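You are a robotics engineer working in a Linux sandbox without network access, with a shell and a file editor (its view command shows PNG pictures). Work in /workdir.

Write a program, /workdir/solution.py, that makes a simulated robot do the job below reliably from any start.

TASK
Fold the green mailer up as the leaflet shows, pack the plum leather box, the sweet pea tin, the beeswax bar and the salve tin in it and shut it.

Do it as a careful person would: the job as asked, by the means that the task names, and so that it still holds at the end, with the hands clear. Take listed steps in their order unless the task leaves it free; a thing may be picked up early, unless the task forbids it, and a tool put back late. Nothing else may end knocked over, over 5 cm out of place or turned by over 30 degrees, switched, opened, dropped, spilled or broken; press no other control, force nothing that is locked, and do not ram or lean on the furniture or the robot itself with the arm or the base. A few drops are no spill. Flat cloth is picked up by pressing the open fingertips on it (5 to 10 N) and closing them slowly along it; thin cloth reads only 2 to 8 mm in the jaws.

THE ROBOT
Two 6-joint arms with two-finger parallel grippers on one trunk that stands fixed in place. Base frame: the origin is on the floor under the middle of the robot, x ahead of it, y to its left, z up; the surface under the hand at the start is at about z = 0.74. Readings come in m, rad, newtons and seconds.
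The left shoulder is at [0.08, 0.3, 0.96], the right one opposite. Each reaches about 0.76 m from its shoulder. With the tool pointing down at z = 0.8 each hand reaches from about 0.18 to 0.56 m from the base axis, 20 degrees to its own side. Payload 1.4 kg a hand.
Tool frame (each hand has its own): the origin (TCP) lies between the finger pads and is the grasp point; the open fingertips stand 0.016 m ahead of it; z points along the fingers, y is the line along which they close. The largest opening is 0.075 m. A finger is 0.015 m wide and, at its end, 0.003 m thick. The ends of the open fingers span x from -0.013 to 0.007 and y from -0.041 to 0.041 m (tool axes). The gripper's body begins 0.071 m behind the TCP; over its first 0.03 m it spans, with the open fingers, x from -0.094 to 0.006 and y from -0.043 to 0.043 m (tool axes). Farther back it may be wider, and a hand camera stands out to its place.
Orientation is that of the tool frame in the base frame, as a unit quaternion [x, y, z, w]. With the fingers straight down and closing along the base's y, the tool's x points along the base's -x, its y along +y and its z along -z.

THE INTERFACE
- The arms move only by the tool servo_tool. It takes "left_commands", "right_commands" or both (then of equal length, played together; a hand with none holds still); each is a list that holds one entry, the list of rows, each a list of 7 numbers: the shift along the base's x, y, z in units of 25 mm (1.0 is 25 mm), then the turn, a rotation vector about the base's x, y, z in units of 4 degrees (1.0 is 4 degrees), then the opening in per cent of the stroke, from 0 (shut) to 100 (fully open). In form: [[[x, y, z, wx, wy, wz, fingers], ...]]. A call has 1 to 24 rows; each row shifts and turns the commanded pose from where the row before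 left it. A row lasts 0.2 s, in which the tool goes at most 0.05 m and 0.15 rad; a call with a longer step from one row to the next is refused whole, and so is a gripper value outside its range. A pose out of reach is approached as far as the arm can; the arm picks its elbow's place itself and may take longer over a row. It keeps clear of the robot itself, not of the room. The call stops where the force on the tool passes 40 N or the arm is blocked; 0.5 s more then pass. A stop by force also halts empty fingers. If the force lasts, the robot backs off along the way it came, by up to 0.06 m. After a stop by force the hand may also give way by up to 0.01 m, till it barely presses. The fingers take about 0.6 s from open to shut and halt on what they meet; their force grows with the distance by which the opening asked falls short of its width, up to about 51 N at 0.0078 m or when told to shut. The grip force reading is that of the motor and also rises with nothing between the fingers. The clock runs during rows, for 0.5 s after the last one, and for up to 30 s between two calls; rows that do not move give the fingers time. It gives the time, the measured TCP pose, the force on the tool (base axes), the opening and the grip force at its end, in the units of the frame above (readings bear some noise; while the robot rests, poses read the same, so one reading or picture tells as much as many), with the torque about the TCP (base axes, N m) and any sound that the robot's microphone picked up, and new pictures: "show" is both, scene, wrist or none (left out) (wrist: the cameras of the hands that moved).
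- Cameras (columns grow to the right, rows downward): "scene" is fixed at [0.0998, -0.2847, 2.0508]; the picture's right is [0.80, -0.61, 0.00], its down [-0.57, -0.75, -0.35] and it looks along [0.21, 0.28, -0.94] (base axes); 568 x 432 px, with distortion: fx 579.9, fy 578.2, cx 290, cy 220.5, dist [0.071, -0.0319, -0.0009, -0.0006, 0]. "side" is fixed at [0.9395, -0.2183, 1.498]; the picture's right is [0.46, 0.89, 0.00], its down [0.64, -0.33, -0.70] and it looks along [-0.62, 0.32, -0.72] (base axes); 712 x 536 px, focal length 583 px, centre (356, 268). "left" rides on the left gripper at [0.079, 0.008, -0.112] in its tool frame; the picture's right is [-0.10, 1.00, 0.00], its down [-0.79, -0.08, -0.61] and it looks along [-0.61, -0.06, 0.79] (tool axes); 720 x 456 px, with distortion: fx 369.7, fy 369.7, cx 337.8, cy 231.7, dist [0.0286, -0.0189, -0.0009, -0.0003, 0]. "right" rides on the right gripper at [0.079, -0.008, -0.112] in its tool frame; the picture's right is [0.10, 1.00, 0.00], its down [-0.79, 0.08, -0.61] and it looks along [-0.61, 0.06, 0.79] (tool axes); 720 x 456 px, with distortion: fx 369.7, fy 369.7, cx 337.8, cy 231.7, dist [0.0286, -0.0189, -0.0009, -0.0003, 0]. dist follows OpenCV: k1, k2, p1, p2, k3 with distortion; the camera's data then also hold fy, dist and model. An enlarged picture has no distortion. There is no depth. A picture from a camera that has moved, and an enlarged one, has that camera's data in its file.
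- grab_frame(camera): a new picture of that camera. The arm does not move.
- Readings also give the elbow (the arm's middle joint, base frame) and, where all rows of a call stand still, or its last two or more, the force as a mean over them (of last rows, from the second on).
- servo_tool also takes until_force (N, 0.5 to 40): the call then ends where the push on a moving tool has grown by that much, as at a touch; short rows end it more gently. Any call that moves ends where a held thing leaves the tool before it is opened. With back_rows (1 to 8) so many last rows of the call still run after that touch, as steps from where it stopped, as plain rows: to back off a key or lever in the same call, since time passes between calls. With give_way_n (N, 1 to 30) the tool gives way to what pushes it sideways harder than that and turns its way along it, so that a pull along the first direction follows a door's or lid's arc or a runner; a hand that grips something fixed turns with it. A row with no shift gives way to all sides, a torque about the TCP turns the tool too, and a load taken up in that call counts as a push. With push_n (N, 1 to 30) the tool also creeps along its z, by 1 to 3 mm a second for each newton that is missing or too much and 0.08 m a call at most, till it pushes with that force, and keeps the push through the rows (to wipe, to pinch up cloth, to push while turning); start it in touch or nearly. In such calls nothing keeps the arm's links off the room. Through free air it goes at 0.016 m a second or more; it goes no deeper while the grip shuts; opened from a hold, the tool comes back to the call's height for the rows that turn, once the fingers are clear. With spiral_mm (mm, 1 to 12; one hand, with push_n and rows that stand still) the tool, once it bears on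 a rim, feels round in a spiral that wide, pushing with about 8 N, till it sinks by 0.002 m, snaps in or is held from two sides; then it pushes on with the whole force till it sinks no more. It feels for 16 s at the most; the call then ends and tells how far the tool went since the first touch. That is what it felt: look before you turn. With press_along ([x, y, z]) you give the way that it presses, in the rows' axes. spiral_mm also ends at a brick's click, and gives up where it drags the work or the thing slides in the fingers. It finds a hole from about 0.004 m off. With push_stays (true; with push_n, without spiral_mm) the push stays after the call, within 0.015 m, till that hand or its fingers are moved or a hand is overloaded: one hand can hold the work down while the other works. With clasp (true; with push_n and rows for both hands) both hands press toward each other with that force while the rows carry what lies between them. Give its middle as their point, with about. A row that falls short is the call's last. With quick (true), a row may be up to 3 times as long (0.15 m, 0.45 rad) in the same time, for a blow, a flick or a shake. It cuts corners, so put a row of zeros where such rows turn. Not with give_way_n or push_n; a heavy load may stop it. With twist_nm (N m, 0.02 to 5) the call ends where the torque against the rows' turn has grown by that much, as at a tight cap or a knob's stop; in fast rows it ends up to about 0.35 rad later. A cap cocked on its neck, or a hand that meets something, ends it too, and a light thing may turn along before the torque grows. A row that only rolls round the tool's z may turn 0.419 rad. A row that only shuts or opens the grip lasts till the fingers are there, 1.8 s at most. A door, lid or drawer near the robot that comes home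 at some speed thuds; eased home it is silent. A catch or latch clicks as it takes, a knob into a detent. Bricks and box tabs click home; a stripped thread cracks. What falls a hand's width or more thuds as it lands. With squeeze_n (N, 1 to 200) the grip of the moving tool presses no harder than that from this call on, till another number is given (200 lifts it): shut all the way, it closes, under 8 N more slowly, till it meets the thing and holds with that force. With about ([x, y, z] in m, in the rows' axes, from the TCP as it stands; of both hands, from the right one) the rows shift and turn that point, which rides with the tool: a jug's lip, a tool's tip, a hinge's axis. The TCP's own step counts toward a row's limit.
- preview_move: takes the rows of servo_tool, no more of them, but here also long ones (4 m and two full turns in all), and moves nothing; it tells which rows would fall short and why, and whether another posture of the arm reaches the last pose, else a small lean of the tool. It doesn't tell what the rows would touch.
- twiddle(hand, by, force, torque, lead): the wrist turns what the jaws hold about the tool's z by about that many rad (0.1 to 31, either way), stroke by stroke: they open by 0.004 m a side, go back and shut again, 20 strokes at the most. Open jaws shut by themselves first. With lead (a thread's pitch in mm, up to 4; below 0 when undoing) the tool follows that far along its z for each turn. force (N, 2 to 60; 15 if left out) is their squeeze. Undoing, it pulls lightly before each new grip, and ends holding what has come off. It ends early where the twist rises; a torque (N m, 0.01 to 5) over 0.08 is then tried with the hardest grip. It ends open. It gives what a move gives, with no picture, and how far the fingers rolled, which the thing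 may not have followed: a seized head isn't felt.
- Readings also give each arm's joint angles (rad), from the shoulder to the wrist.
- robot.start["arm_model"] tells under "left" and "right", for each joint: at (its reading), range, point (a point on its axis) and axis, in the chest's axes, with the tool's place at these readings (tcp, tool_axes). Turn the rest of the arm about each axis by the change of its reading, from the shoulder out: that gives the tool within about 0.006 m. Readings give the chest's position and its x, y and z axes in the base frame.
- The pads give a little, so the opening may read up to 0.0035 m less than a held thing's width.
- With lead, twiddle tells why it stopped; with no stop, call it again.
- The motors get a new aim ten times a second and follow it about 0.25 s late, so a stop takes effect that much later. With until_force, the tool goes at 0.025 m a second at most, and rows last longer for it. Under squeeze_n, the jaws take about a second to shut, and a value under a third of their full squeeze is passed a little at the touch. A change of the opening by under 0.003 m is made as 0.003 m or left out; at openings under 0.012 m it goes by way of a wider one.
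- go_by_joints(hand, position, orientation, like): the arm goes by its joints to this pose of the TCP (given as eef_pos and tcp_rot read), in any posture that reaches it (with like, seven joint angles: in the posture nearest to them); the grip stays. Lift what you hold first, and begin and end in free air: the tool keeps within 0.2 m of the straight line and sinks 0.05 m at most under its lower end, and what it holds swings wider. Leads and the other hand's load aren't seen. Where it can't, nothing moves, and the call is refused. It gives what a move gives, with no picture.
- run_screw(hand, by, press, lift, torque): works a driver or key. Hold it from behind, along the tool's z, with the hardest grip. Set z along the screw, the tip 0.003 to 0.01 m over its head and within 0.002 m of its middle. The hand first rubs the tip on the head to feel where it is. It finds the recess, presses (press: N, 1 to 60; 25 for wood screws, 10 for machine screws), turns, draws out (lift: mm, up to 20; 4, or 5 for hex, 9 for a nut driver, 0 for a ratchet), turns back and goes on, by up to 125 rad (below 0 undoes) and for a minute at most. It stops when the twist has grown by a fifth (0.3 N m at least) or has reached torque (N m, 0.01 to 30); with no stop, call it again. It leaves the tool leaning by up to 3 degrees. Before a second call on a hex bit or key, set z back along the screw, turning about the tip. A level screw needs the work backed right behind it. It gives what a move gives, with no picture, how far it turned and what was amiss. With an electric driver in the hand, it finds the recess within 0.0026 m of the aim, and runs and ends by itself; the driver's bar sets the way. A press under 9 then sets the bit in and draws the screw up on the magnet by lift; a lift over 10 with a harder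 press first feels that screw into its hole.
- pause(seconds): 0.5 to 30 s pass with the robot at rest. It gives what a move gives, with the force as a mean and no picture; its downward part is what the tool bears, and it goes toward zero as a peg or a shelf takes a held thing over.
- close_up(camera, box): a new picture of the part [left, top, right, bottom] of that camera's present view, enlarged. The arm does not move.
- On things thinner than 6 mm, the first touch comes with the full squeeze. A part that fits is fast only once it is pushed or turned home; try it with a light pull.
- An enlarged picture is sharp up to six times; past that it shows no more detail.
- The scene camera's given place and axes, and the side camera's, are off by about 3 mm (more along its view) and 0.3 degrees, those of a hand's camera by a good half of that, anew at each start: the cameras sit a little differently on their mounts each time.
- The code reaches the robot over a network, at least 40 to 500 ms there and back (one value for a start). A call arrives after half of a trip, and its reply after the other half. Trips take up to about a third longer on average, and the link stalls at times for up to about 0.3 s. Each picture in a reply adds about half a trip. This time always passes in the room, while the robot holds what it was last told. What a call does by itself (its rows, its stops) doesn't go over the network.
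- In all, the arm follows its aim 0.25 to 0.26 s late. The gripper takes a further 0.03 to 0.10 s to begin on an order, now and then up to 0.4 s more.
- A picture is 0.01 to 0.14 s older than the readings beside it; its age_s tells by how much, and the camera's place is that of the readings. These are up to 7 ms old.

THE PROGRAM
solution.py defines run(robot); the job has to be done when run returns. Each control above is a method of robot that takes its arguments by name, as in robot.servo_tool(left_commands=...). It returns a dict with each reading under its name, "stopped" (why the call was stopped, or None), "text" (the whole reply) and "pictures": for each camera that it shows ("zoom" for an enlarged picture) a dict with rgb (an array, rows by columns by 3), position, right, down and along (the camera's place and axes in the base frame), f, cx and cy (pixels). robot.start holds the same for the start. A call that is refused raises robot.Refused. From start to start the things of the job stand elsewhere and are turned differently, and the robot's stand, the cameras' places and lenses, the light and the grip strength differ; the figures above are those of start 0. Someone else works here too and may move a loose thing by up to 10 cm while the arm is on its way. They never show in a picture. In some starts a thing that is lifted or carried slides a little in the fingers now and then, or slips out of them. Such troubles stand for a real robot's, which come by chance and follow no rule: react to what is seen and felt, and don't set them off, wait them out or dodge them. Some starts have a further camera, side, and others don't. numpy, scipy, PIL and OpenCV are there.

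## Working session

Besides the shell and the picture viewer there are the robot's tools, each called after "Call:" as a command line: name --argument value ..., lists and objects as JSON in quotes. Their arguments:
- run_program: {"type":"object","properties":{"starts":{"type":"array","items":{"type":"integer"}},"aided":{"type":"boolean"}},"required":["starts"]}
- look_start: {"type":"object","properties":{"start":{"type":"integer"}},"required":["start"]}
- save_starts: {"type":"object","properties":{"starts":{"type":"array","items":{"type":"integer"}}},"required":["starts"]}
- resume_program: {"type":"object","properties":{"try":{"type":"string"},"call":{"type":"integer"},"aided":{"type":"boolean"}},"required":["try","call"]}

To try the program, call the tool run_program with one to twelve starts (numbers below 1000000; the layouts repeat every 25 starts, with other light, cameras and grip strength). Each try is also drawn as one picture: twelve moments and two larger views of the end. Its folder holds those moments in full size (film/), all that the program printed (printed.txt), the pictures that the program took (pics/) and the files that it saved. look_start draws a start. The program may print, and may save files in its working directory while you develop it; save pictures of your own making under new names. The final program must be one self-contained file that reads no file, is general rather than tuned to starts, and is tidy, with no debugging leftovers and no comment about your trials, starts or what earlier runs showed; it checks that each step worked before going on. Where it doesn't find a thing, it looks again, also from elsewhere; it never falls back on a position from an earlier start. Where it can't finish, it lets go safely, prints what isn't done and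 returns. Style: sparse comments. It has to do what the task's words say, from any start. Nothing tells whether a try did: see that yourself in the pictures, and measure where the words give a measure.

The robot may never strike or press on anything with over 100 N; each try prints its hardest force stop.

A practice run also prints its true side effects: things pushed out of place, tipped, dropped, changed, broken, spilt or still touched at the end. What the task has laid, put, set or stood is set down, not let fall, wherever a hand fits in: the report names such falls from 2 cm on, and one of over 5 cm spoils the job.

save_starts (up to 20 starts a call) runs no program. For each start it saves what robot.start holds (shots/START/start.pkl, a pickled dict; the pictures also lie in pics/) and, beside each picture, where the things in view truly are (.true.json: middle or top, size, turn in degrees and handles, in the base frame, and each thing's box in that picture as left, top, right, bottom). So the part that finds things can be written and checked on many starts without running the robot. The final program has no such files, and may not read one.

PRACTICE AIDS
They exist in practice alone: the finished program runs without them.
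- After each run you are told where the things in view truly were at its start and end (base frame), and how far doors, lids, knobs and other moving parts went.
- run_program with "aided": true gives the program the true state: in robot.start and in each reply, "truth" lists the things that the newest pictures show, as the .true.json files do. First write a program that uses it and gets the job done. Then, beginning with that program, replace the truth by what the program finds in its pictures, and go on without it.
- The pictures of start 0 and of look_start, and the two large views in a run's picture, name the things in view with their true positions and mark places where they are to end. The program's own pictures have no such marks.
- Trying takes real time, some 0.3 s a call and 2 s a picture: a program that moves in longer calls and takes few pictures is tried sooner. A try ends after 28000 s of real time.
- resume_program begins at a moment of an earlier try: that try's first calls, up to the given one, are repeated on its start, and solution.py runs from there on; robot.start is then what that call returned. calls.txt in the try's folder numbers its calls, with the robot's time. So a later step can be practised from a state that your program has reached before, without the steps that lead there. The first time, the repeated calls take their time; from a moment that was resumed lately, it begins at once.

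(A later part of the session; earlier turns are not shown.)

```bash
cd /workdir; cat sm.py; for s in 200 201 205 208 210 211 213 215 217 220 223; do echo "== $s"; grep -E "^STEP" runs/050_start$s/log.txt | sed -E 's/ ?[LR](be|fe|inner|outer|top):[-0-9?()]+//g' | awk '/shut the lid|press the|tuck|wing|take the hands|shift/' | cut -c1-100; done
```

```text
"""sm.py RUN [from_step [to_step]] : steps with the last look of each;  -v: all lines"""
import sys,re
v='-v' in sys.argv; a=[x for x in sys.argv[1:] if x!='-v']; lo=int(a[1]) if len(a)>1 else 0; hi=int(a[2]) if len(a)>2 else 999 if len(a)<2 or not v else lo
def thin(l):
    l=re.sub(r' \S+:-?[012]\??(?= |$)','',l); l=re.sub(r' [LR](outer|top|inner):(88|89|90|91|92)\??(?= |$)','',l) if not v else l
    return re.sub(r'\s+',' ',l.replace(', ',',').replace('; the commanded pose is now the measured',''))[:200]
k=0; last=None; out=[]
for l in open(f'runs/{a[0]}/log.txt'):
    l=l.rstrip()
    if l.startswith('STEP'):
        if last and not v: out[-1]+=' => '+last
        last=None; k=int(l.split()[1])
        if lo<=k<=hi: out.append(thin(l[5:]) if v else re.sub(r' place.*','',l[5:]))
    elif lo<=k<=hi and k:
        if v:
            if not l.startswith('CHECKP'): out.append('  '+thin(l))
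        elif 'LOOK' in l: last=thin(re.sub(r'.*LOOK \[.*?\] \d+ ','',l))
        elif l.startswith(('TROUBLE','RESULT')): out[-1]+=' !!'+thin(l[8:])[:70]
if last and not v: out[-1]+=' => '+last
print('\n'.join(out))
== 200
STEP 30 fold the tuck 1 place [0.406 0.004 0.832] None None
STEP 31 fold the left wing 1 place [ 0.408  0.003 -0.227] right side
STEP 32 fold the right wing 1 place [ 0.408  0.003 -0.163] right side
STEP 33 shut the lid 1 place [ 0.408  0.002 -0.394] left side
STEP 34 shut the lid 2 place [ 0.409 -0.004 -0.51 ] left back
STEP 35 press the lid home 1 place [ 0.41  -0.007 -4.007] left back
STEP 36 press the lid home 2 place [ 0.413 -0.006 -3.954] left back
STEP 37 press the lid home 3 place [ 0.414 -0.006 -3.951] left back
STEP 38 press the lid home 4 place [ 0.415 -0.006 -3.941] left back
== 201
STEP 27 fold the tuck 1 place [0.405 0.005 0.254] None None
STEP 28 fold the left wing 1 place [ 0.407  0.008 -0.85 ] right side
STEP 29 fold the right wing 1 place [ 0.407  0.008 -0.873] right side
STEP 30 shut the lid 1 place [ 0.405  0.009 -1.889] left side
STEP 31 shut the lid 2 place [ 0.362  0.018 -1.87 ] right back
STEP 32 press the lid home 1 place [0.382 0.017 0.245] right back
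STEP 33 press the lid home 2 place [0.382 0.017 0.144] right back
STEP 34 take the hands away 1 place [0.382 0.017 0.133] right back
== 205
STEP 29 fold the tuck 1 place [ 0.405  0.007 -2.164] None None
STEP 30 fold the left wing 1 place [ 0.406  0.006 -2.474] right side
STEP 31 fold the right wing 1 place [ 0.404  0.005 -1.482] right side
STEP 32 shut the lid 1 place [ 0.403  0.005 -2.014] left side
STEP 33 shut the lid 2 place [ 0.403  0.005 -1.885] left back
STEP 34 shut the lid 3 place [ 0.394  0.007 -5.797] left back
STEP 35 press the lid home 1 place [ 0.393  0.001 -4.169] left back
STEP 36 take the hands away 1 place [ 0.396  0.002 -0.035] left back
== 208
STEP 25 fold the tuck 1 place [ 0.408 -0.003 -0.97 ] left side
STEP 26 fold the left wing 1 place [ 0.41  -0.004 -1.632] right side
STEP 27 fold the right wing 1 place [ 0.408 -0.005 -0.702] right side
STEP 28 shut the lid 1 place [ 0.407 -0.007 -1.117] left side
STEP 29 shut the lid 2 place [ 0.399 -0.006 -0.125] left back
STEP 30 shut the lid 3 place [ 0.397 -0.007  2.234] left back
STEP 31 shut the lid 4 place [ 0.4   -0.007  4.12 ] left back
STEP 32 shut the lid 5 place [ 0.401 -0.006  5.524] left back
== 210
STEP 30 fold the tuck 1 place [ 0.407  0.001 -1.151] left side
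STEP 31 fold the left wing 1 place [ 0.408 -0.001 -1.514] right side
STEP 32 fold the right wing 1 place [ 0.406 -0.002 -0.822] right side
STEP 33 shut the lid 1 place [ 0.405  0.001 -1.361] left side
STEP 34 shut the lid 2 place [ 0.351 -0.006 -3.249] left back
STEP 35 shut the lid 3 place [ 0.428 -0.034 14.683] left back
STEP 36 press the lid home 1 place [ 0.431 -0.035 16.461] left back
== 211
STEP 24 fold the tuck 1 place [ 0.407 -0.002  0.189] None None
STEP 25 fold the left wing 1 place [ 0.408 -0.001 -0.37 ] right side
STEP 26 fold the right wing 1 place [ 0.407 -0.001  0.209] right side
STEP 27 shut the lid 1 place [ 0.406 -0.001  0.192] left side
STEP 28 press the lid home 1 place [ 0.405 -0.007  0.705] left back
STEP 29 fold the tuck 2 place [ 0.4   -0.019 16.934] None None
STEP 30 shift the mailer 1 place [ 0.394 -0.012 16.643] None None
STEP 31 shift the mailer 2 place [ 0.389 -0.013 16.805] None None
STEP 32 shift the mailer 3 place [ 0.386 -0.013 16.275] None None
STEP 33 shift the mailer 4 place [ 0.385 -0.013 16.001] None None
STEP 34 shift the mailer 5 place [ 0.387 -0.013 15.949] None None
== 213
STEP 31 fold the tuck 1 place [ 0.408 -0.006 -0.753] left side
STEP 32 fold the left wing 1 place [ 0.409 -0.007 -1.291] right side
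STEP 33 fold the right wing 1 place [ 0.408 -0.007 -0.542] right side
STEP 34 shut the lid 1 place [ 0.408 -0.008 -0.5  ] left side
STEP 35 press the lid home 1 place [ 0.402 -0.008 -0.937] right back
STEP 36 press the lid home 2 place [ 0.402 -0.008 -1.032] right back
STEP 37 press the lid home 3 place [ 0.402 -0.008 -1.033] right back
STEP 38 press the lid home 4 place [ 0.402 -0.008 -1.04 ] right back
STEP 39 press the lid home 5 place [ 0.402 -0.008 -1.045] right back
== 215
STEP 26 fold the tuck 1 place [ 0.408 -0.006 -0.305] None None
STEP 27 fold the left wing 1 place [ 0.408 -0.007  0.17 ] right side
STEP 28 fold the right wing 1 place [ 0.407 -0.008  0.476] right side
STEP 29 shut the lid 1 place [ 0.405 -0.006 -0.62 ] left side
STEP 30 shut the lid 2 place [ 0.371 -0.007 -1.541] left back
STEP 31 shut the lid 3 place [ 0.368 -0.011 -2.105] left back
STEP 32 shut the lid 4 place [ 0.349 -0.013 -3.323] left back
== 217
STEP 24 fold the tuck 1 place [ 0.406  0.003 -0.324] left side
STEP 25 fold the left wing 1 place [0.404 0.007 0.474] right side
STEP 26 fold the right wing 1 place [0.405 0.008 0.213] right side
STEP 27 shut the lid 1 place [0.415 0.003 0.266] left side
STEP 28 shut the lid 2 place [ 0.411  0.003 -0.326] right back
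STEP 29 press the lid home 1 place [ 0.408  0.002 -1.301] right back
STEP 30 press the lid home 2 place [ 0.408  0.003 -1.302] right back
STEP 31 press the lid home 3 place [ 0.408  0.003 -1.3  ] right back
STEP 32 press the lid home 4 place [ 0.408  0.003 -1.289] right back
STEP 33 press the lid home 5 place [ 0.408  0.003 -1.305] right back
== 220
STEP 25 fold the tuck 1 place [ 0.408 -0.004 -0.877] None None
STEP 26 fold the left wing 1 place [ 0.409 -0.005 -1.297] right side
STEP 27 fold the right wing 1 place [ 0.409 -0.005 -1.267] right side
STEP 28 shut the lid 1 place [ 0.408 -0.004 -1.958] left side
STEP 29 shut the lid 2 place [ 0.409 -0.011 -2.46 ] left back
STEP 30 shut the lid 3 place [ 0.372 -0.037 -9.996] None None
STEP 31 press the lid home 1 place [ 0.453 -0.018 -4.631] None None
STEP 32 take the hands away 1 place [ 0.448 -0.008 -5.269] None None
STEP 33 fold the tuck 2 place [ 0.449 -0.007 -5.178] None None
STEP 34 fold the tuck 3 place [ 0.45  -0.007 -4.952] None None
STEP 35 fold the tuck 4 place [ 0.357  0.003 -6.481] None None
STEP 36 shift the mailer 1 place [ 0.354 -0.002 -7.958] None None
STEP 37 shift the mailer 2 place [ 0.354 -0.002 -7.909] None None
STEP 38 shift the mailer 3 place [ 0.354 -0.002 -7.974] None None
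STEP 39 shift the mailer 4 place [ 0.354 -0.002 -8.052] None None
STEP 40 shift the mailer 5 place [ 0.354 -0.002 -8.027] None None
== 223
STEP 32 fold the tuck 1 place [0.41  0.003 0.473] None None
STEP 33 fold the left wing 1 place [0.409 0.001 0.876] right side
STEP 34 fold the right wing 1 place [0.407 0.    1.73 ] right side
STEP 35 shut the lid 1 place [ 0.407 -0.     2.199] left side
STEP 36 shut the lid 2 place [ 0.392 -0.001  3.09 ] left back
STEP 37 shut the lid 3 place [ 0.393 -0.002  4.37 ] left back
STEP 38 press the lid home 1 place [ 0.399 -0.001  4.336] left back
STEP 39 press the lid home 2 place [ 0.399 -0.001  4.401] left back
STEP 40 press the lid home 3 place [ 0.399 -0.001  4.383] left back
STEP 41 press the lid home 4 place [ 0.399 -0.001  4.386] left back
STEP 42 press the lid home 5 place [ 0.399 -0.001  4.387] left back
```

```bash
cd /workdir; cat src/x_base.py; cat src/f_sight.py; sed -n 1,200p src/g_work.py
```

```text
import pickle, os, time, traceback
np.set_printoptions(suppress=True, precision=3, linewidth=200)
LOG = open('log.txt', 'w')
def log(*a):
    print(*a, file=LOG, flush=True)
SHORT = lambda k: k.replace('left ', 'L').replace('right ', 'R').replace(' wall', '').replace('wall ', '').replace('lid wing', 'wing').replace('front ear', 'fe').replace('back ear', 'be').replace('lid tuck', 'tuck').replace(' flap', '')
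LONG = {SHORT(n): n for n in FOLDS}
ITEM_NAMES = ('plum leather box', 'sweet pea tin', 'beeswax bar', 'salve tin')
def tool(down, across):
    z = unit(down); x = unit(np.asarray(across, float) - z * (z @ across))
    return np.c_[x, np.cross(z, x), z]
class _P(pickle.Pickler):
    def persistent_id(s, o):
        if isinstance(o, type) and globals().get(o.__name__) is o: return o.__name__
class _U(pickle.Unpickler):
    def persistent_load(s, n): return globals()[n]
class X(Job):
    cheat = False; fresh = (); limit = 1100
    def __init__(s, robot):
        s.n = 0; s.fing = {}; s.ang = {}; s.data = []; s.t = 0; s.trueM = None; s.true = {}; s.seen = set()
        super().__init__(robot)
        s.note(robot.start); log('wall clock', time.strftime('%X'))
    def note(s, r):
        for t in r.get('truth') or []:
            s.true[t['name']] = t
            if 'now' in t and t['name'].startswith('green'): s.ang[SHORT(t['name'][13:])] = t['now']; s.seen.add(SHORT(t['name'][13:]))
            if t['name'] == 'green mailer': s.trueM = pose(rot(EZ, rad(t['yaw'] + 90)), t['centre'][:2] + [.74]); s.tilt = t['tilt']; s.truez = t['centre'][2]
    def true_things(s):
        for n in ITEM_NAMES:
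            if n in s.true: t = s.true[n]; s.things[n] = pose(rot(EZ, rad(t['yaw'])), t['centre']), np.array(t['size']) / 2
    def show_truth(s, tag, belief=True):
        if s.trueM is None:
            log('  ', tag, s.n, f'{s.t:.0f}s', s.belief['place'], ' '.join(f'{SHORT(k)}:{v:.0f}' for k, v in s.belief.angles.items() if abs(v) > .6)); return
        b = s.belief.angles
        log('  ', tag, s.n, f'{s.t:.0f}s', 'dM', (apply(inv(s.M), s.trueM[:3, 3])[:2] * 1000).round(1).tolist(), round(deg(rotvec(s.trueM[:3, :3] @ s.M[:3, :3].T))[2], 1), f'tilt{s.tilt}' if s.tilt else '',
            ' '.join(f"{k}:{v:.0f}{'' if k in s.seen else '?'}" + (f'({b[LONG[k]]:.0f})' if k in LONG and abs(b[LONG[k]] - v) > 1.5 else '') for k, v in sorted(s.ang.items()) if abs(v) > .6 or k in LONG and abs(b[LONG[k]]) > 1.5))
        s.fresh, s.seen = s.seen, set()
    def adopt(s):
        s.belief.set('place', (*s.trueM[:2, 3], heading(s.trueM)), [1e-3, 1e-3, .01])
        for k, v in s.ang.items():
            if k in LONG and (k in s.fresh or not s.cheat): s.belief.set(LONG[k], rad(v), .01)
    def look(s, cameras=None, folds=()):
        views, count = super().look(cameras, folds)
        s.show_truth('LOOK ' + str(count.astype(int).tolist()))
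        return views, count
    def item_error(s, name, T):
        t = s.true.get(name)
        if not t: return (T[:2, 3] * 1000).round().tolist()
        return ((T[:3, 3] - t['centre']) * 1000).round().astype(int).tolist() + [round((deg(heading(T)) - t['yaw'] + 90) % 180 - 90)]
    def announce(s, what):
        s.k = getattr(s, 'k', 0) + 1
        log('STEP', s.k, what, s.tries[what], 'place', s.belief['place'] * (1, 1, 57.3), s.holding, s.grip)
        s.tries[what] -= 1; s.checkpoint(f'{s.k:02d}'); s.tries[what] += 1
        if s.t > s.limit: raise SystemExit
    def trouble(s, failure):
        log('TROUBLE', repr(failure), traceback.format_exc()[-500:] if not isinstance(failure, Failure) else '')
    def recover(s, failure):
        try: super().recover(failure)
        except Exception as e: log('TROUBLE in recover', traceback.format_exc()[-500:]); raise
    def report(s):
        if s.trueM is None: return
        s.zoom('side' if 'side' in s.fixed else 'scene', s.outline()); s.show_truth('MID')
        for h, a in s.arms.items():
            if np.abs(a.aim.push).max() > .5 and a.aim.push[2] > -10:
                d = solve_joints(h, a.sent) - a.q
                fr = FRICTION + FRICTION_RISE * np.abs(loads(h, a.q, a.push)); tau = STIFFNESS * (d - a.way * fr); J = np.array([give(h, a.q, e) * STIFFNESS for e in np.eye(3)]); w = 1 / (STIFFNESS * fr)
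                F = np.linalg.lstsq(J.T * w[:, None], tau * w, rcond=None)[0]
                log('      force', h, (F @ s.M[:3, :3]).round(1), 'ff', (a.aim.push @ s.M[:3, :3]).round(1))
    M = property(lambda s: s.belief.M)
    def checkpoint(s, name):
        d = dict(s.__dict__); d.pop('robot'); d['data'] = []
        _P(open(f'ck_{name}.pkl', 'wb')).dump(d); log('CHECKPOINT', name, s.n, f't={s.t}', time.strftime('%X'), f'cpu {time.process_time():.0f}')
    @classmethod
    def restore(c, robot, f):
        s = c.__new__(c); s.__dict__.update(_U(open('/workdir/runs/' + f, 'rb')).load()); s.robot = robot; s.n0 = s.n
        for k, v in dict(cargo={}, clicks=0, home=s.M, bounds=mm(280, 280, 440)).items(): s.__dict__.setdefault(k, v)
        s.belief.__dict__.setdefault('locked', set())
        return s
    def rewind(s, run, n):
        s.n = n; s.note(s.robot.start)
        for h, a in s.arms.items():
            a.read(s.robot.start)
            D = [d for d in pickle.load(open(f'/workdir/runs/{run}/data.pkl', 'rb')) if d['h'] == h and d['n'] <= n]
            if D:
                d = D[-1]; a.restart(d['rows'][-1][6] * STROKE / 100); a.way, a.push = d['way'], d['push']; a.path = a.links
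                a.aim = Aim(a.T, a.aim.gap, a.push); a.sent = joint_frames(h, d['cmd'])[0]
    def call(s, control, **k):
        before = {h: a.q.copy() for h, a in s.arms.items()}
        s.n += 1
        r = super().call(control, **k); s.t = r.get('time', s.t); s.note(r)
        if control == 'servo_tool':
            extra = [l[:150] for l in r['text'].split('\n') if not l.startswith(('time', 'left_', 'right_', 'chest', 'left joints', 'right joints', 'truth', 'stopped')) and l]
            log(s.n, f'{s.t:.0f}s', *[f"{h[0]} {s.tip(h).round().astype(int).tolist()} e{((a.T[:3,3]-a.aim.T[:3,3])@s.M[:3,:3]*1000).round(0).astype(int).tolist()} F{a.force.round().astype(int).tolist()} g{a.gap*1000:.0f}" for h, a in s.arms.items() if h + '_commands' in k], (r['stopped'] or '')[:90], extra or '')
            for h, a in s.arms.items():
                if h + '_commands' in k:
                    s.data.append(dict(n=s.n, h=h, q=a.q, before=before[h], cmd=solve_joints(h, a.sent), wanted=a.wanted, way=a.way, push=a.aim.push, rows=k[h + '_commands'][0], F=a.force))
            pickle.dump(s.data, open('data.pkl', 'wb'))
        return r
    def tip(s, h):
        return (apply(inv(s.M) @ s.arms[h].T, (0, s.fing.get(h, 0) * s.arms[h].gap / 2, .016)) * 1000).round(1)
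    def at(s, p, R, f=0, gap=.075, push=(0, 0, 0)):
        a = Aim(s.M @ pose(R, np.array(p) / 1000 - R @ np.array([0, f * gap / 2, .016])), gap, s.M[:3, :3] @ push); a.f = f
        return a
    def go(s, left=None, right=None, settle=False, **k):
        P = {h: v if isinstance(v, list) else [v] for h, v in (('left', left), ('right', right)) if v is not None}
        for h, v in P.items():
            for a in v:
                s.fing[h] = getattr(a, 'f', 0)
                if joint_room(solve_joints(h, a.T)) < .02: log('   TIGHT', h, solve_joints(h, a.T))
        r = s.move(P, **k)
        if settle: s.settle(P)
        return r
def guard(f):
    def run(robot):
        try: f(robot)
        except (Exception, SystemExit):
            log(traceback.format_exc()[-900:])
        log('END', time.strftime('%X'), f'cpu {time.process_time():.0f}')
    return run


class Sight(Rig):
    """Keeps the belief up to date from pictures."""

    def __init__(self, robot):
        super().__init__(robot)
        self.things, self.packed, self.cargo, self.fixed, self.tables, self.dropped = {}, {}, {}, {}, {}, set()
        self.home, self.edge, self.bounds, self.tries = None, None, mm(245, 275, 440, 355), Counter()

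    def view(self, camera, picture):
        view = View(camera, picture, self.arms.get(camera))
        self.belief.aim(view)
        balls = [body(hand, arm.links + self.belief[hand + ' joints'], arm.gap, FINE) for hand, arm in self.arms.items()]
        view.hide([(apply(self.belief.trunk, X[0]), radii) for X, radii in balls], list(self.things.values()))
        view.balance(self.tables.get(camera, TABLE_COLOUR))
        self.tables[camera] = view.table
        return view

    def grab(self, camera):
        return self.view(camera, self.call('grab_frame', camera=camera)['pictures'][camera])

    def zoom(self, camera, points):
        """An enlarged view of these points by a fixed camera."""
        whole = self.fixed[camera]
        uv, size = whole.project(points), np.array(whole.shape[::-1])
        half = np.clip((np.ptp(uv, axis=0) / size).max() + 0.06, 0.17, 1) * size / 2
        middle = np.clip((uv.min(0) + uv.max(0)) / 2, half, size - half)
        box = [int(v) for v in (*(middle - half), *(middle + half))]
        return self.view(camera, self.call('close_up', camera=camera, box=box)['pictures']['zoom'])

    def outline(self):
        return np.concatenate([apply(T, PANELS[name].spots[::6]) for name, T in self.belief.poses().items()])

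    def look(self, cameras=None, folds=()):
        """Refit the mailer to new pictures, after a search over the angles of the folds named; returns the pictures and how many edges fit."""
        views = [self.grab(camera) if camera in HANDS else self.zoom(camera, self.outline())
                 for camera in cameras or (*self.fixed, *HANDS)]
        tally = self.belief.refit(views, folds)
        for name, T in self.packed.items():
            self.things[name] = self.belief.M @ T, ITEMS[name].half
        return views, sum(tally.values())

    def glance(self, hand):
        """Look from one hand, or with all cameras if that doesn't show the mailer as expected."""
        saved = self.belief.x.copy(), self.belief.P.copy()
        if poor(self.look([hand])[1]):
            self.belief.x, self.belief.P = saved
            self.look()

    def review(self, fold=None, *loose):
        """Look at what a stroke has done to this fold and may have done to others."""
        self.belief.loosen('place', (0.002, 0.002, 0.015))
        for name in loose:
            self.belief.loosen(name, rad(4))
        self.look(folds=[fold] if fold else [])

    def zooms(self, middle, span):
        return (self.zoom(camera, middle + CORNERS * (*np.broadcast_to(span, 2), 0.01)) for camera in self.fixed)

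    def sighting(self, name, view, around, span):
        """The likeness and the pose of what looks most like an item, away from the others."""
        taken = [box for other, box in self.things.items() if other != name]
        return max((ITEMS[name].locate(view, around, span, flipped, taken) for flipped in {False, name in self.dropped}), key=lambda found: found[0])

    def record(self, name, T):
        """Note where an item is; it counts as packed if it lies in the box and leaves room for the wings and the tuck."""
        self.things[name] = T, ITEMS[name].half
        self.packed.pop(name, None)
        x, y, _ = apply(inv(self.belief.M) @ T, ITEMS[name].rim).T
        if self.belief.locked and x.min() > -0.062 and x.max() < 0.07 and np.abs(y).max() < 0.097:
            self.packed[name] = inv(self.belief.M) @ T

    def spot(self, name, views, around, span, least):
        """Note an item's place from the first of these views that shows it."""
        for view in views:
            score, T = self.sighting(name, view, around, span)
            log('   spot', name, view.camera, round(float(score), 2), self.item_error(name, T))
            if score > least:
                self.record(name, T)
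                return True
        return False


def facing(z, x):
    z = unit(z)
    x = unit(x - z * (z @ x))
    return np.c_[x, np.cross(z, x), z]


def by_tip(R, point, tip=TIP):
    return pose(R, point - R @ tip)


def palm_down(T):
    """The poses lowered till the palm rests on a side wall."""
    return shifted(T, np.multiply.outer(TABLE_Z + 0.075 - T[..., 2, :] @ (*PALM, 1), EZ))


def crease(fold, angle, rest):
    """About the torque that holds a crease at this angle."""
    return PANELS[fold].length * (0.75 + angle / 400) * min((angle - rest) / (12 + 0.8 * max(rest, 0)), 1)


def rest_after(angle):
    return 0.58 * (angle - 12)


DIRECTIONS = np.array([unit(d) for d in product((-1, -0.4, 0, 0.4, 1), repeat=3) if max(map(abs, d)) == 1])
HOLD, CLAMP, BRIDGE, SQUEEZE, SPAN = 20, 14, 22, 28, 0.07
ROUTES = ((0.02, 12), (0.008, 150), (0.002, 150))
# Rolling a side: angles of its two top creases, the fingertip's place on the inner wall, tilt, push, drag, the outer finger's place.
ROLL = ((23, 9, 36, 11, 2, 0.5, 200), (30, 9, 26, 11, 3, 1, 200), (55, 9, 24, 11, 3.6, 0.5, 200), (80, 10, 24, 12, 4.3, 0.5, 200),
        (95, 18, 24, 12, 4.6, 1, 132), (93, 42, 29, 9, 4.3, 2, 126), (92, 62, 38, 4, 3.5, 2, 118), (90, 77, 46, 0, 3, 2, 115),
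        (90, 84, 49, 0, 1, 1, 114))
SIDES = {hand: [f'{hand} {name}' for name in ('outer', 'top', 'inner')] for hand in HANDS}
HOLDING = np.array([rot(EZ, rad(turn)) @ DOWN @ rot(EY, rad(lean)) for turn in range(0, 360, 30) for lean in (-12, 0, 12, 24)])
PARKED = {hand: Aim(pose(facing(-EZ, np.array([-0.5, s, 0])), (0.31, 0.3 * s, 0.93)), 0.04) for hand, s in SIDE.items()}


class Plan:
    """A stroke of one hand from a free entry on, with the pose in which the other hand holds the mailer down."""

    def __init__(self, cost, hand, entry, path, hold=None):
        self.cost, self.hand, self.entry, self.path, self.hold = cost, hand, entry, path, hold


class Key:
    """A moment of a stroke across a crease. The fingertip's place and its push are given outward and up."""

    def __init__(self, state, tip, tilt, gap, push):
        self.state, self.tip, self.tilt, self.gap, self.push = state, np.array(tip), tilt, gap, push


def dearer(plan, by):
    if plan:
        plan.cost += by
    return plan


def cheapest(plans, good=10):
    """The first plan that is good enough, else the best, else None."""
    found = []
    for plan in filter(None, plans):
        found.append(plan)
        if plan.cost < good:
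            break
    return min(found, key=lambda plan: plan.cost, default=None)


def best_plan(plans, what, good=10):
    plan = cheapest(plans, good)
    if not plan:
        raise NoPlan(f'no hand can get at the {what}')
    return plan


class Hands(Sight):
    """Travel through free space, and holding the mailer.

    The holding hand either presses it down, or has a grip: on an 'ear', the 'front', both 'ears', a 'side' or the 'back'."""

    holding, grip, way_out = None, None, None

    def fences(self):
        """Boxes round the leaflet and the neighbouring workplace; an item that lies there shows that they end sooner."""
        for T, _ in self.things.values():
            x, y, _ = T[:3, 3] - self.home
            if x > 0.3 and abs(y) > 0.12:
                self.bounds[int(y > 0)] = min(self.bounds[int(y > 0)], abs(y) - 0.06)
            self.bounds[2] = max(self.bounds[2], 0.075 - y)
            self.bounds[3] = max(self.bounds[3], (0.055 - y) * (x > 0.16))
        right, left, far, near = self.bounds
        leaflet = pose(rot(EY, rad(27)), self.home + 0.335 * EX) @ pose(p=(0.1, (left - right) / 2, 0.1))
        neighbours = [(pose(p=self.home + (x + 0.4, -0.2 - y, 0)), np.array([0.4, 0.2, height]))
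                      for x, y, height in ((-0.3, far, 0.15), (0.19, near, 0.045), (0.28, near, 0.11))]
        return [(leaflet, np.array([0.1, (left + right) / 2, 0.26])), *neighbours]

    def space(self, changes=None, without=()):
        panels = {name: T for name, T in self.belief.poses(changes).items() if name not in without}
        return Space(self.belief, panels, self.fences() + [box for name, box in self.things.items() if name not in without], self.cargo)

    def grips(self, hand):
        return self.holding == hand and self.grip is not None

    def hold(self, hand, way_out, grip=None):
        self.let_go()
        self.holding, self.way_out, self.grip = hand, way_out, grip

    def room(self, hand, changes=None, without=(), alone=False):
        """The space of a working hand, beside the other one where that grips a wall or is to be parked."""
        other, space = OTHER[hand], self.space(changes, without)
        aim = self.arms[other].aim if self.grips(other) else PARKED[other] if alone else None
        return space.beside(other, aim.T, aim.gap, aim.push) if aim else space

    def way(self, hand, start, goal, space):
        """Aims along a clear way. The jaws change their opening on the way, or else travel with the smaller one."""
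        wide, small = (choice((start, goal), key=lambda aim: aim.gap) for choice in (max, min))
        choices = [{start.gap, goal.gap}]
        if wide.gap > small.gap and all(space.cost(hand, wide.T[None], gap)[0] < 30 for gap in steps(small.gap, wide.gap, 0.01)[:-1]):
            choices.append({small.gap})
        for ask, gaps in product(ROUTES, choices):
            poses = route(hand, start.T, goal.T, gaps, space, *ask)
            if poses:
                near = sum(space.cost(hand, np.array(poses), max(gaps), extra) > 30 for extra in (0.022, 0.04, 0.06))
                pace = 0.45 + 0.3 * np.max([np.pad(near, 2)[k:k + len(poses)] for k in (1, 2, 3)], 0)
                first, last = (gap if gap in gaps else small.gap for gap in (start.gap, goal.gap))
                way = [Aim(T, last if k > len(poses) // 3 else first, rows=pace[k]) for k, T in enumerate(poses)]
                return [Aim(start.T, first, rows=3)] * int(first != start.gap) + way + [Aim(goal.T, goal.gap, rows=0.01 if last == goal.gap else 3)]

    def ways(self, goals):
        """Clear ways for the hands, taken in the order given, or None."""
        now, ways, alone = {hand: arm.aim for hand, arm in self.arms.items()}, {}, self.space()
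        for hand, goal in goals.items():
            other = now[OTHER[hand]]
            space = alone.beside(OTHER[hand], other.T, other.gap, other.push)
            if space.cost(hand, goal.T[None], goal.gap)[0] > alone.cost(hand, goal.T[None], goal.gap)[0] + TIGHT:
                return None
            ways[hand], now[hand] = self.way(hand, now[hand], goal, space), goal
            if not ways[hand]:
                return None
        return ways

    def together(self, ways):
        balls = []
        for hand, way in ways.items():
            at = spread(self.arms[hand].aim, way, 0.045, 0.135)[1]
            balls.append(body(hand, self.belief.joints(hand, np.array([at(t).T for t in np.arange(1, 20) / 20])), STROKE, COARSE))
        return apart(*balls).min() > ARM_MARGIN

    def arrange(self, goals, last=False):
        """Bring the hands to these aims through free space."""
        goals = {hand: goal for hand, goal in goals.items()
                 if max(*distance(self.arms[hand].aim.T, goal.T), abs(self.arms[hand].aim.gap - goal.gap)) > 1e-4}
        if not goals:
            return
        if self.holding in goals:
            self.let_go()
        ways = self.ways(goals) or len(goals) > 1 and self.ways(dict(reversed(goals.items())))
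        if not ways:
            if last:
                raise Failure('there is no clear way for the hands')
            self.arrange({hand: Aim(PARKED[hand].T, 0) if hand in self.cargo else PARKED[hand]
                          for hand in HANDS if hand in goals or not self.grips(hand)}, True)
            return self.arrange(goals, True)
        for batch in [ways] if len(ways) > 1 and self.together(ways) else [dict([way]) for way in ways.items()]:
            self.move(batch, 0.045, 0.135, **({'carrying': True} if self.cargo else {'squeeze_n': 200}))
            astray = [hand for hand in batch if np.any(np.greater(distance(self.arms[hand].T, self.arms[hand].aim.T), (0.025, rad(9))))]
            for hand in astray:
                self.realign(hand)
            if astray:
                raise Stopped('a hand has not got to its place')

    def alone(self, hand, goal):
        """Bring a hand to this aim, and the other out of its way unless it has a grip."""
        other = OTHER[hand]
        self.arrange({hand: goal} if self.grips(other) else {other: PARKED[other], hand: goal})

    def way_off(self, hand, T, gap, space):
        """The nearest free pose to which a hand gets straight from where it touches."""
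        lengths = np.arange(0.007, 0.08, 0.007)
        poses = pose(p=DIRECTIONS[:, None] * lengths[:, None]) @ T
        pierced = space.pierced(hand, np.concatenate([[[T]] * len(poses), poses], 1), gap)
        best = np.argsort(space.cost(hand, poses[:, 1], gap, 0.009) + 1e4 * pierced[:, 3])[:36]
        poses = poses[best]
        cost = space.cost(hand, poses.reshape(-1, 4, 4), gap, 0.009).reshape(poses.shape[:2]) + 1e4 * pierced[best]
        tips = space.room((poses[..., :3, :] @ (*TIP, 1)).reshape(-1, 3), 0.018).reshape(cost.shape)
        cost += 0.2 * (1000 * np.maximum(0.018 - tips, 0)) ** 2
        total = np.cumsum(cost, 1) / 4 + 6 * cost + 400 * lengths + 3 * (poses[:, -1:, :3, 3] - T[:3, 3]) @ T[:3, 2] / lengths[-1]
        return poses[:, 2:].reshape(-1, 4, 4)[total[:, 2:].argmin()]

    def holder(self, hand, names, spaces, points, pushes):
        """The best pose in which an open hand holds the mailer down against these pushes, its lack of room and its drawbacks."""
        M, poses = self.belief.M, self.belief.poses()
        grid = np.array([(x, y, CARD) for x in np.arange(-0.05, 0.26, 0.025) for y in np.arange(-0.224, 0.23, 0.032)])
        T = M @ by_tip(HOLDING[None], grid[:, None]).reshape(-1, 4, 4)
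        if self.holding == hand:
            T = np.r_[T, [self.arms[hand].aim.T]]
        for jaw in (1, -1):
            tips = T[:, :3] @ (0, jaw * SPAN / 2, TIP[2], 1)
            T = T[np.min([PANELS[name].beyond(apply(inv(poses[name]), tips)[:, :2]) for name in names], 0) < -0.009]
        twist = np.abs(np.cross(T[:, None, :3, 3] - points, pushes)[..., 2]).max(1)
```

```bash
cd /workdir; for a in "200 33 34" "213 34 35" "208 28 29"; do set -- $a; echo "== $1"; python3 sm.py 050_start$1 $2 $3 -v | sed -E 's/ ?[LR](be|fe|inner|outer|top):[-0-9?()]+//g' | cut -c1-150; done
```

```text
== 200
33 shut the lid 1 place [ 0.408 0.002 -0.394] left side
  482 938s l [-1,108,42] e[-1,-1,0] F[2,-3,-2] g9
  483 940s l [-1,109,42] e[-1,0,0] F[1,-2,-4] g33
  484 941s l [0,108,94] e[0,-1,2] F[-1,2,-3] g33
   backstop left 0 (60,50,4)
   backstop right 0 (60,50,4)
  485 948s l [114,124,65] e[17,64,35] F[8,2,-3] g6 r [-80,-270,160] e[16,31,-14] F[4,-1,1] g40
  486 950s l [93,59,27] e[-3,-1,-3] F[6,0,-3] g6 r [-97,-301,174] e[-1,1,0] F[4,0,1] g40
   LOOK [71,64] 487 950s dM [2.1,1.1] 0.6 Lwing:91 Rwing:94 back:89 front:90 lid:-1(1) tuck:50
  488 953s l [78,48,12] e[-4,-2,-1] F[6,1,-2] g6
  489 954s l [82,50,13] e[0,-1,1] F[-7,0,2] g6
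  490 956s l [74,49,6] e[0,-1,2] F[-1,1,15] g5
   shut right 15 425 (-50,30,0,1) [73,73,73,67,69,71,62,57,53,58,70,70,70]
   shut right 25 0 (-20,30,10,-1) [73,73,73,65,68,71,62,57,53,58,70,70,70]
   shut right 35 0 (-20,20,10,-1) [73,73,73,64,68,71,62,57,53,58,70,70,70]
  491 962s r [63,29,281] e[1,4,-2] F[-7,-5,-4] g73
   LOOK [58,49] 492 962s dM [1.6,2.2] 0.4 Lwing:91 Rwing:94? back:89 front:90(86) lid:-1(1) tuck:50
  493 964s r [73,25,252] e[2,0,-7] F[0,1,2] g73
  494 970s r [-29,27,130] e[1,1,0] F[4,5,3] g72
   MID 495 970s dM [1.6,2.2] 0.4 Lwing:91 Rwing:94 back:91(89) front:90(86) lid:47(1) tuck:86(48)
   force right [ 2.4 0.2 -4.1] ff [ 2. -0. -2.4]
  496 972s r [-27,26,122] e[0,0,-1] F[0,2,3] g62
   lead [-0.3 -0.4 0.9]
   MID 497 972s dM [2.6,2.3] 0.4 Lwing:91 Rwing:94 back:91(89) front:90(86) lid:50(1) tuck:103(48
   force right [ 4. 0.2 -2.8] ff [ 3.5 0. -2.7]
  498 975s r [-22,26,117] e[2,0,0] F[2,5,3] g56
   lead [-1.7 -0.3 0.5]
   MID 499 975s dM [2.6,2.3] 0.4 Lwing:91 Rwing:94 back:91(89) front:90(86) lid:52(1) tuck:118(48
   force right [ 4.1 0.1 -2.4] ff [ 4.2 0. -2.8]
  500 977s r [-20,26,110] e[4,1,-2] F[2,5,2] g54
   lead [-3.4 -0.5 1.7]
   MID 501 977s dM [2.6,2.3] 0.4 Lwing:91 Rwing:94 back:91(89) front:90(86) lid:51(1) tuck:124(48
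   force right [ 3.5 0. -1.6] ff [ 4.2 0. -3. ]
  502 979s r [-13,28,100] e[15,3,10] F[2,4,3] g57
   lead [-12.8 -2.1 -7.5]
   MID 503 979s dM [2.6,2.3] 0.4 Lwing:91 Rwing:94 back:91(89) front:90(86) lid:47(1) tuck:127(48
   force right [ 1.1 -0.1 -2.5] ff [ 4. -0. -2.8]
  504 982s r [-14,28,98] e[23,4,16] F[3,3,3] g57
   lead [-20. -3.8 -14.6]
   MID 505 982s dM [2.6,2.3] 0.4 Lwing:91 Rwing:94 back:91(89) front:90(86) lid:48(1) tuck:127(48
   force right [ 0.1 0.2 -3.3] ff [ 4. -0. -2.8]
  506 984s r [-16,29,95] e[28,7,21] F[4,3,3] g57
   lead [-20. -6. -19.4]
   MID 507 984s dM [2.6,2.3] 0.4 Lwing:91 Rwing:94 back:91(89) front:90(86) lid:50(1) tuck:126(48
   force right [-0.4 0.3 -4.1] ff [ 4. -0. -2.8]
  508 987s r [-16,28,108] e[35,2,29] F[-3,-4,10] g68
   MID 509 987s dM [-3.4,2.2] 0.4 Lwing:91 Rwing:94 back:91(89) front:90(86) lid:37(1) tuck:114(
   force right [ -2.1 2.8 -15.3] ff [ 0. 0. -3.5]
  510 991s r [-51,22,170] e[4,-3,1] F[1,0,-2] g69
   LOOK [209,60] 514 991s dM [-43.2,1.4] 0.4 Lwing:91 Rwing:94 back:90(103) front:90?(40) lid:20(25) 
   LOOK [205,61] 518 991s dM [-44.1,1.5] 0.5 Lwing:91 Rwing:94 back:90(102) front:90?(39) lid:20(26) 
34 shut the lid 2 place [ 0.409 -0.004 -0.51 ] left back
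   shut right 15 0 (-20,20,10,-1) [35,35,71,62,57,53,58,70,70,70]
   shut right 25 0 (-20,20,10,-1) [35,35,71,62,57,53,58,70,70,70]
   shut right 35 0 (-20,10,10,-1) [35,35,71,62,57,53,58,70,70,70]
  519 1018s r [-96,-312,174] e[0,-15,0] F[-2,-1,-1] g40
  520 1019s r [-98,-296,174] e[-1,1,0] F[-2,-2,0] g40
  521 1023s r [-64,30,224] e[1,4,-2] F[-5,-6,-4] g35
   LOOK [46,20] 522 1023s dM [-43.6,1.4] 0.5 Lwing:91 Rwing:94 back:90(105) front:90(39) lid:25(28) tu
   LOOK [238,85] 526 1023s dM [-44.2,1.4] 0.5 Lwing:91 Rwing:94 back:90(105) front:90?(39) lid:25
  527 1033s r [-56,26,198] e[0,1,-3] F[-1,1,2] g35
  528 1036s r [-45,28,124] e[2,2,-5] F[-1,1,3] g71
   MID 529 1036s dM [-34.2,1.5] -0.5 Lwing:91 Rwing:94 back:90(105) front:90(39) lid:41(28) tuck:
   force right [ 1.9 -0.6 -0.7] ff [ 2. 0. -2.4]
  530 1038s r [-31,29,122] e[13,3,0] F[4,5,1] g62
   lead [-10.1 -2.3 -0.1]
   MID 531 1038s dM [-9.2,-0.3] -4.5 Lwing:91 Rwing:94 back:90(105) front:90(39) lid:43(28) tuck:
   force right [ 1.5 -0.2 -1.3] ff [ 3.5 0. -2.7]
  532 1040s r [-33,29,119] e[17,5,4] F[2,3,0] g56
   lead [-15.6 -4.8 -3.2]
   MID 533 1040s dM [-8.2,-0.3] -4.5 Lwing:91 Rwing:94 back:90(105) front:90(39) lid:45(28) tuck:
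   force right [ 0.9 -0.6 -1.2] ff [ 4.2 0. -2.8]
  534 1043s r [-35,29,113] e[18,8,6] F[4,5,2] g52
   lead [-17.7 -7. -5.3]
   MID 535 1043s dM [-8.2,-0.3] -4.5 Lwing:91 Rwing:94 back:91(105) front:90(39) lid:48(28) tuck:
   force right [ 0.2 -1. -1.4] ff [ 4.2 0. -3. ]
  536 1046s r [-42,27,93] e[17,8,11] F[0,0,4] g56
   lead [-17.2 -7.9 -9.7]
   MID 537 1046s dM [-8.2,-1.3] -4.5 Lwing:91 Rwing:94 back:91(105) front:90(39) lid:60(28) tuck:
   force right [ 1. -0.5 -3.9] ff [ 4. 0. -2.8]
  538 1048s r [-41,26,91] e[17,8,13] F[-2,2,5] g57
   lead [-17. -7.9 -12.5]
   MID 539 1048s dM [-8.2,-1.3] -4.5 Lwing:91 Rwing:94 back:91(105) front:90(39) lid:60(28) tuck:
   force right [ 1.9 -0. -4.7] ff [ 4. 0. -2.8]
  540 1051s r [-62,27,75] e[9,1,-3] F[-2,-4,2] g69
   MID 541 1051s dM [-12.2,-0.3] -3.5 Lwing:91 Rwing:94 back:91(105) front:89(39) lid:81(28) tuck
   force right [-1.2 0.4 -4.3] ff [ 0. 0. -3.5]
  542 1055s r [-68,26,169] e[3,0,1] F[0,1,-2] g69
   LOOK [198,123] 546 1055s dM [-13.0,2.0] 0.0 Lwing:91 Rwing:94? back:91(104) front:89(75) lid:81
== 213
34 shut the lid 1 place [ 0.408 -0.008 -0.5 ] left side
  491 873s l [-2,107,40] e[-2,-1,-2] F[-1,0,2] g9
  492 874s l [-2,108,40] e[-1,0,-2] F[1,-2,0] g33
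  493 876s l [-2,107,92] e[-1,0,1] F[0,0,-3] g33
   backstop left 0 (60,50,4)
   backstop right 0 (60,50,4)
  494 883s l [-93,292,158] e[7,-16,-16] F[0,0,-2] g40 r [102,-78,46] e[5,-18,16] F[0,0,2] g6
  495 884s l [-103,307,175] e[-2,0,1] F[1,-1,-2] g40 r [94,-59,26] e[-2,1,-3] F[1,0,2] g6
   LOOK [72,60] 496 884s dM [-0.6,-1.1] 0.4 Lwing:92 Rwing:93 back:89 front:90 lid:-1(0) tuck:53
  497 887s r [80,-50,10] e[-2,0,-2] F[8,-1,-4] g6
  498 889s r [75,-49,8] e[1,1,3] F[2,-2,16] g5
   shut left 15 7 (0,30,10,1) [73,73,73,67,69,71,62,57,53,58,70,70,70]
   shut left 25 0 (-20,30,10,1) [73,73,73,65,68,71,62,57,53,58,70,70,70]
   shut left 35 0 (-20,10,10,1) [73,73,73,64,68,71,62,57,53,58,70,70,70]
  499 895s l [56,-27,283] e[-1,-1,-2] F[-5,6,-4] g72
   LOOK [82,76] 500 895s dM [-1.3,-1.9] -0.5 Lwing:92? Rwing:93 back:89 front:90 lid:-1(0) tuck:53(51)
  501 898s l [65,-26,257] e[-2,0,-4] F[6,-7,3] g72
  502 903s l [-23,-28,133] e[6,-2,2] F[5,-6,4] g71
   MID 503 903s dM [-0.3,-1.9] -0.5 Lwing:92? Rwing:93 back:91(88) front:90 lid:39(0) tuck:96(51)
   force left [ 1.1 0. -2.6] ff [ 2. 0. -2.4]
  504 905s l [-18,-27,124] e[9,-1,1] F[2,-2,2] g60
   lead [-7.1 0.5 -1.1]
   MID 505 905s dM [-0.3,-1.9] -0.5 Lwing:92? Rwing:93 back:91(88) front:90 lid:40(0) tuck:113(51)
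   force left [ 1.8 0.1 -1.8] ff [ 3.5 0. -2.7]
  506 907s l [-18,-27,120] e[13,-1,4] F[2,-4,2] g57
   lead [-11.8 1.1 -3.8]
   MID 507 907s dM [-0.3,-1.9] -0.5 Lwing:92? Rwing:93 back:91(88) front:90 lid:41(0) tuck:119(51)
   force left [ 2.1 -0.2 -2.8] ff [ 4.2 -0. -2.8]
  508 909s l [-20,-26,114] e[13,-1,6] F[3,-5,3] g54
   lead [-13.1 1.3 -5.8]
   MID 509 909s dM [-1.3,-1.9] -0.5 Lwing:92? Rwing:93 back:91(88) front:90 lid:45(0) tuck:122(51)
   force left [ 1.9 -0.1 -3.4] ff [ 4.2 -0. -3. ]
  510 912s l [-22,-26,97] e[15,-2,14] F[-3,1,6] g57
   lead [-15. 1.6 -12.1]
   MID 511 912s dM [-0.3,-1.9] -0.5 Lwing:92? Rwing:93 back:91(88) front:90 lid:54(0) tuck:123(51)
   force left [ 2.6 -0.7 -6.1] ff [ 4. 0. -2.8]
  512 913s l [-23,-26,92] e[17,-2,15] F[-2,0,7] g57
   lead [-16.3 1.6 -14.2]
   MID 513 913s dM [-0.3,-1.9] -0.5 Lwing:92? Rwing:93 back:91(88) front:90 lid:57(0) tuck:123(51)
   force left [ 2.5 -0.8 -6.5] ff [ 4. 0. -2.8]
  514 916s l [-46,-25,76] e[7,1,-3] F[-3,4,2] g69
   MID 515 916s dM [-6.3,-2.0] -0.5 Lwing:92? Rwing:93 back:91(88) front:89 lid:80(0) tuck:98(51)
   force left [-1.5 -0.3 -2.6] ff [ 0. 0. -3.5]
  516 920s l [-52,-24,169] e[2,2,0] F[0,0,-3] g69
   LOOK [346,246] 520 920s dM [-1.3,-0.5] -0.1 Lwing:92? Rwing:93 back:91 front:89 lid:80 tuck:98(92)
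35 press the lid home 1 place [ 0.402 -0.008 -0.937] right back
  521 930s l [-25,26,129] e[0,1,-1] F[-6,5,-1] g30
   LOOK [183,163] 522 930s dM [-1.8,-0.3] 0.1 Lwing:92 Rwing:93 back:91 front:89? lid:80 tuck:98(93)
  523 932s l [-30,26,103] e[-2,1,-3] F[0,0,2] g30
  524 935s l [-32,25,67] e[0,0,-4] F[0,0,4] g30
  525 938s l [-32,25,68] e[0,0,-3] F[-3,2,13] g30
   MID 526 938s dM [-1.8,-0.3] 0.1 Lwing:92 Rwing:93 back:91 front:89 lid:91(79) tuck:89(93)
  527 941s l [-25,26,129] e[0,1,0] F[0,-1,-2] g30
   LOOK [529,400] 531 941s dM [-1.4,-0.4] 0.0 Lwing:92? Rwing:93 back:91 front:89 lid:91(82) tuck:89(91)
== 208
28 shut the lid 1 place [ 0.407 -0.007 -1.117] left side
  439 762s l [0,108,41] e[0,0,-1] F[-1,0,2] g9
  440 764s l [0,108,41] e[0,0,-1] F[0,-2,0] g33
  441 765s l [0,109,92] e[-1,0,0] F[0,0,-3] g33
   backstop left 0 (60,50,1)
   backstop right 0 (60,50,1)
  443 772s l [70,167,130] e[-27,106,102] F[-6,-1,1] g6 r [-59,-214,140] e[34,76,-35] F[4,-1,0] g40
  444 775s l [93,60,26] e[-3,0,-3] F[0,1,2] g6 r [-92,-296,173] e[-1,-1,-1] F[3,-1,1] g40
   LOOK [53,51] 445 775s dM [1.5,-0.1] 0.2 Lwing:93 Rwing:90 back:89 front:90 tuck:50?
  446 777s l [81,51,10] e[-1,1,-3] F[7,1,-4] g6
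  447 778s l [82,51,12] e[0,1,-1] F[4,1,-4] g6
  448 781s l [74,50,7] e[0,0,2] F[1,1,15] g5
   shut right 15 0 (0,30,10,-1) [73,73,73,67,69,71,62,57,53,58,70,70,70]
   shut right 25 0 (-20,20,10,-1) [73,73,73,65,68,71,62,57,53,58,70,70,70]
   shut right 35 0 (-20,10,10,-1) [73,73,73,64,68,71,62,57,53,58,70,70,70]
  449 786s r [62,25,278] e[1,0,-4] F[-4,-5,-4] g73
   LOOK [67,56] 450 786s dM [1.2,1.2] 0.3 Lwing:93 Rwing:90? back:89 front:90 tuck:50
  451 789s r [70,24,254] e[-1,-1,-4] F[5,4,1] g73
  452 794s r [-29,25,128] e[1,-1,-3] F[4,4,4] g72
   MID 453 794s dM [1.2,1.2] 0.3 Lwing:93 Rwing:90? back:91(89) front:90 lid:46(-1) tuck:84(49)
   force right [ 1.8 0.1 -1.5] ff [ 2. 0. -2.4]
  454 796s r [-25,24,121] e[3,-2,-2] F[2,5,3] g62
   lead [-2.7 1.7 1.6]
   MID 455 796s dM [1.2,1.2] 0.3 Lwing:93 Rwing:90? back:91(89) front:90 lid:48(-1) tuck:102(49)
   force right [ 3. 0.4 -2.1] ff [ 3.5 -0. -2.7]
  456 799s r [-22,23,118] e[5,-4,0] F[0,3,2] g56
   lead [-4.8 3.5 0.6]
   MID 457 799s dM [1.2,1.2] 0.3 Lwing:93 Rwing:90? back:91(89) front:90 lid:49(-1) tuck:112(49)
   force right [ 3.3 0.6 -2.2] ff [ 4.2 -0. -2.8]
  458 801s r [-24,24,109] e[4,-5,-3] F[1,4,2] g53
   lead [-4.3 4.5 2.9]
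   MID 459 801s dM [1.2,1.2] 0.3 Lwing:93 Rwing:90? back:91(89) front:90 lid:52(-1) tuck:117(49)
   force right [ 2.8 0.4 -1.8] ff [ 4.2 -0. -3. ]
  460 803s r [-21,25,93] e[9,-5,2] F[0,2,4] g57
   lead [-7.9 4.7 -0.9]
   MID 461 803s dM [1.2,1.2] 0.3 Lwing:93 Rwing:90? back:91(89) front:90 lid:57(-1) tuck:122(49)
   force right [ 2.4 0.9 -3.2] ff [ 4. 0. -2.8]
  462 805s r [-48,26,76] e[6,0,-3] F[-3,-2,3] g70
   MID 463 805s dM [-6.9,2.1] 1.3 Lwing:93 Rwing:90? back:91(89) front:90 lid:79(-1) tuck:70(49)
   force right [-1.4 0.1 -2.2] ff [ 0. 0. -3.5]
  464 809s r [-54,25,170] e[1,-1,1] F[0,-1,-4] g69
   LOOK [313,210] 468 809s dM [-0.5,-0.1] 0.2 Lwing:93 Rwing:90? back:91(88) front:90 lid:44(49) tuck:70(
   LOOK [306,236] 472 809s dM [-0.4,-0.3] 0.1 Lwing:93 Rwing:90 back:91 front:90 lid:44 tuck:70
29 shut the lid 2 place [ 0.399 -0.006 -0.125] left back
   shut right 15 0 (-20,0,10,-1) [65,65,71,62,57,53,58,70,70,70]
   shut right 25 0 (-20,0,10,-1) [65,65,71,62,57,53,58,70,70,70]
   shut right 35 0 (-20,0,10,-1) [65,65,71,62,57,53,58,70,70,70]
  473 825s r [-49,26,176] e[0,0,-2] F[-6,-5,-3] g65
   LOOK [53,50] 474 825s dM [-0.5,-0.0] 0.1 Lwing:93 Rwing:90 back:91 front:90? lid:44 tuck:70
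  475 827s r [-39,25,149] e[0,-1,-5] F[-2,-2,1] g65
  476 828s r [-31,27,124] e[3,1,-7] F[0,2,3] g71
   MID 477 828s dM [2.5,0.0] 0.1 Lwing:93 Rwing:90? back:91 front:90 lid:48(43) tuck:82(71)
   force right [ 1.6 -0.2 -0.2] ff [ 2. 0. -2.4]
  478 831s r [-24,26,119] e[7,0,-3] F[2,3,1] g62
   lead [-5.9 -0. 2.8]
   MID 479 831s dM [8.5,-1.0] -0.9 Lwing:93 Rwing:90? back:90 front:90 lid:53(43) tuck:93(71)
   force right [ 2. 0. -1.1] ff [ 3.5 0. -2.7]
  480 832s r [-26,25,116] e[9,0,-3] F[2,4,2] g57
   lead [-8.4 0.4 2.8]
   MID 481 832s dM [8.5,-1.0] -0.9 Lwing:93 Rwing:90? back:90 front:90 lid:54(43) tuck:98(71)
   force right [ 1.9 -0.1 -0.8] ff [ 4.2 -0. -2.8]
  482 834s r [-28,25,110] e[8,-1,-4] F[2,4,1] g55
   lead [-7.7 1.2 3.6]
   MID 483 834s dM [8.5,-1.0] -0.9 Lwing:93 Rwing:90? back:90 front:90 lid:57(43) tuck:100(71)
   force right [ 1.9 -0. -0.6] ff [ 4.2 -0. -3. ]
  484 836s r [-31,25,95] e[7,-2,3] F[-2,1,7] g58
   lead [-7. 1.4 -1.5]
   MID 485 836s dM [8.5,-1.0] -0.9 Lwing:93 Rwing:90? back:90(92) front:91(89) lid:62(43) tuck:101(71)
   force right [ 3.6 0.9 -4.1] ff [ 4. 0. -2.8]
  486 838s r [-30,25,94] e[7,-2,7] F[-3,2,10] g58
   lead [-6.7 2.2 -5.6]
   MID 487 838s dM [8.5,-1.0] -0.9 Lwing:93 Rwing:90? back:90(92) front:91(89) lid:62(43) tuck:101(71)
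   force right [ 4.5 1.3 -5.4] ff [ 4. 0. -2.8]
  488 839s r [-30,25,94] e[6,-3,11] F[-3,-1,10] g58
   lead [-6.1 2.7 -9.7]
   MID 489 839s dM [8.5,-1.0] -0.9 Lwing:93 Rwing:90? back:90(92) front:91(89) lid:62(43) tuck:101(71)
   force right [ 5.5 1.7 -6.4] ff [ 4. 0. -2.8]
  490 842s r [-58,23,73] e[1,-2,-6] F[-4,-3,1] g70
   MID 491 842s dM [-1.5,-1.0] 2.1 Lwing:93 Rwing:90? back:91 front:90 lid:83(43) tuck:69(71)
   force right [-0.8 0. -1.2] ff [ 0. 0. -3.5]
  492 845s r [-57,26,172] e[2,0,2] F[-1,-1,-2] g70
   LOOK [270,228] 496 845s dM [-0.2,-0.3] -0.2 Lwing:93 Rwing:90? back:91 front:90 lid:48 tuck:69
   LOOK [271,226] 500 845s dM [-0.2,-0.3] -0.2 Lwing:93 Rwing:90? back:91 front:90 lid:48 tuck:69
```

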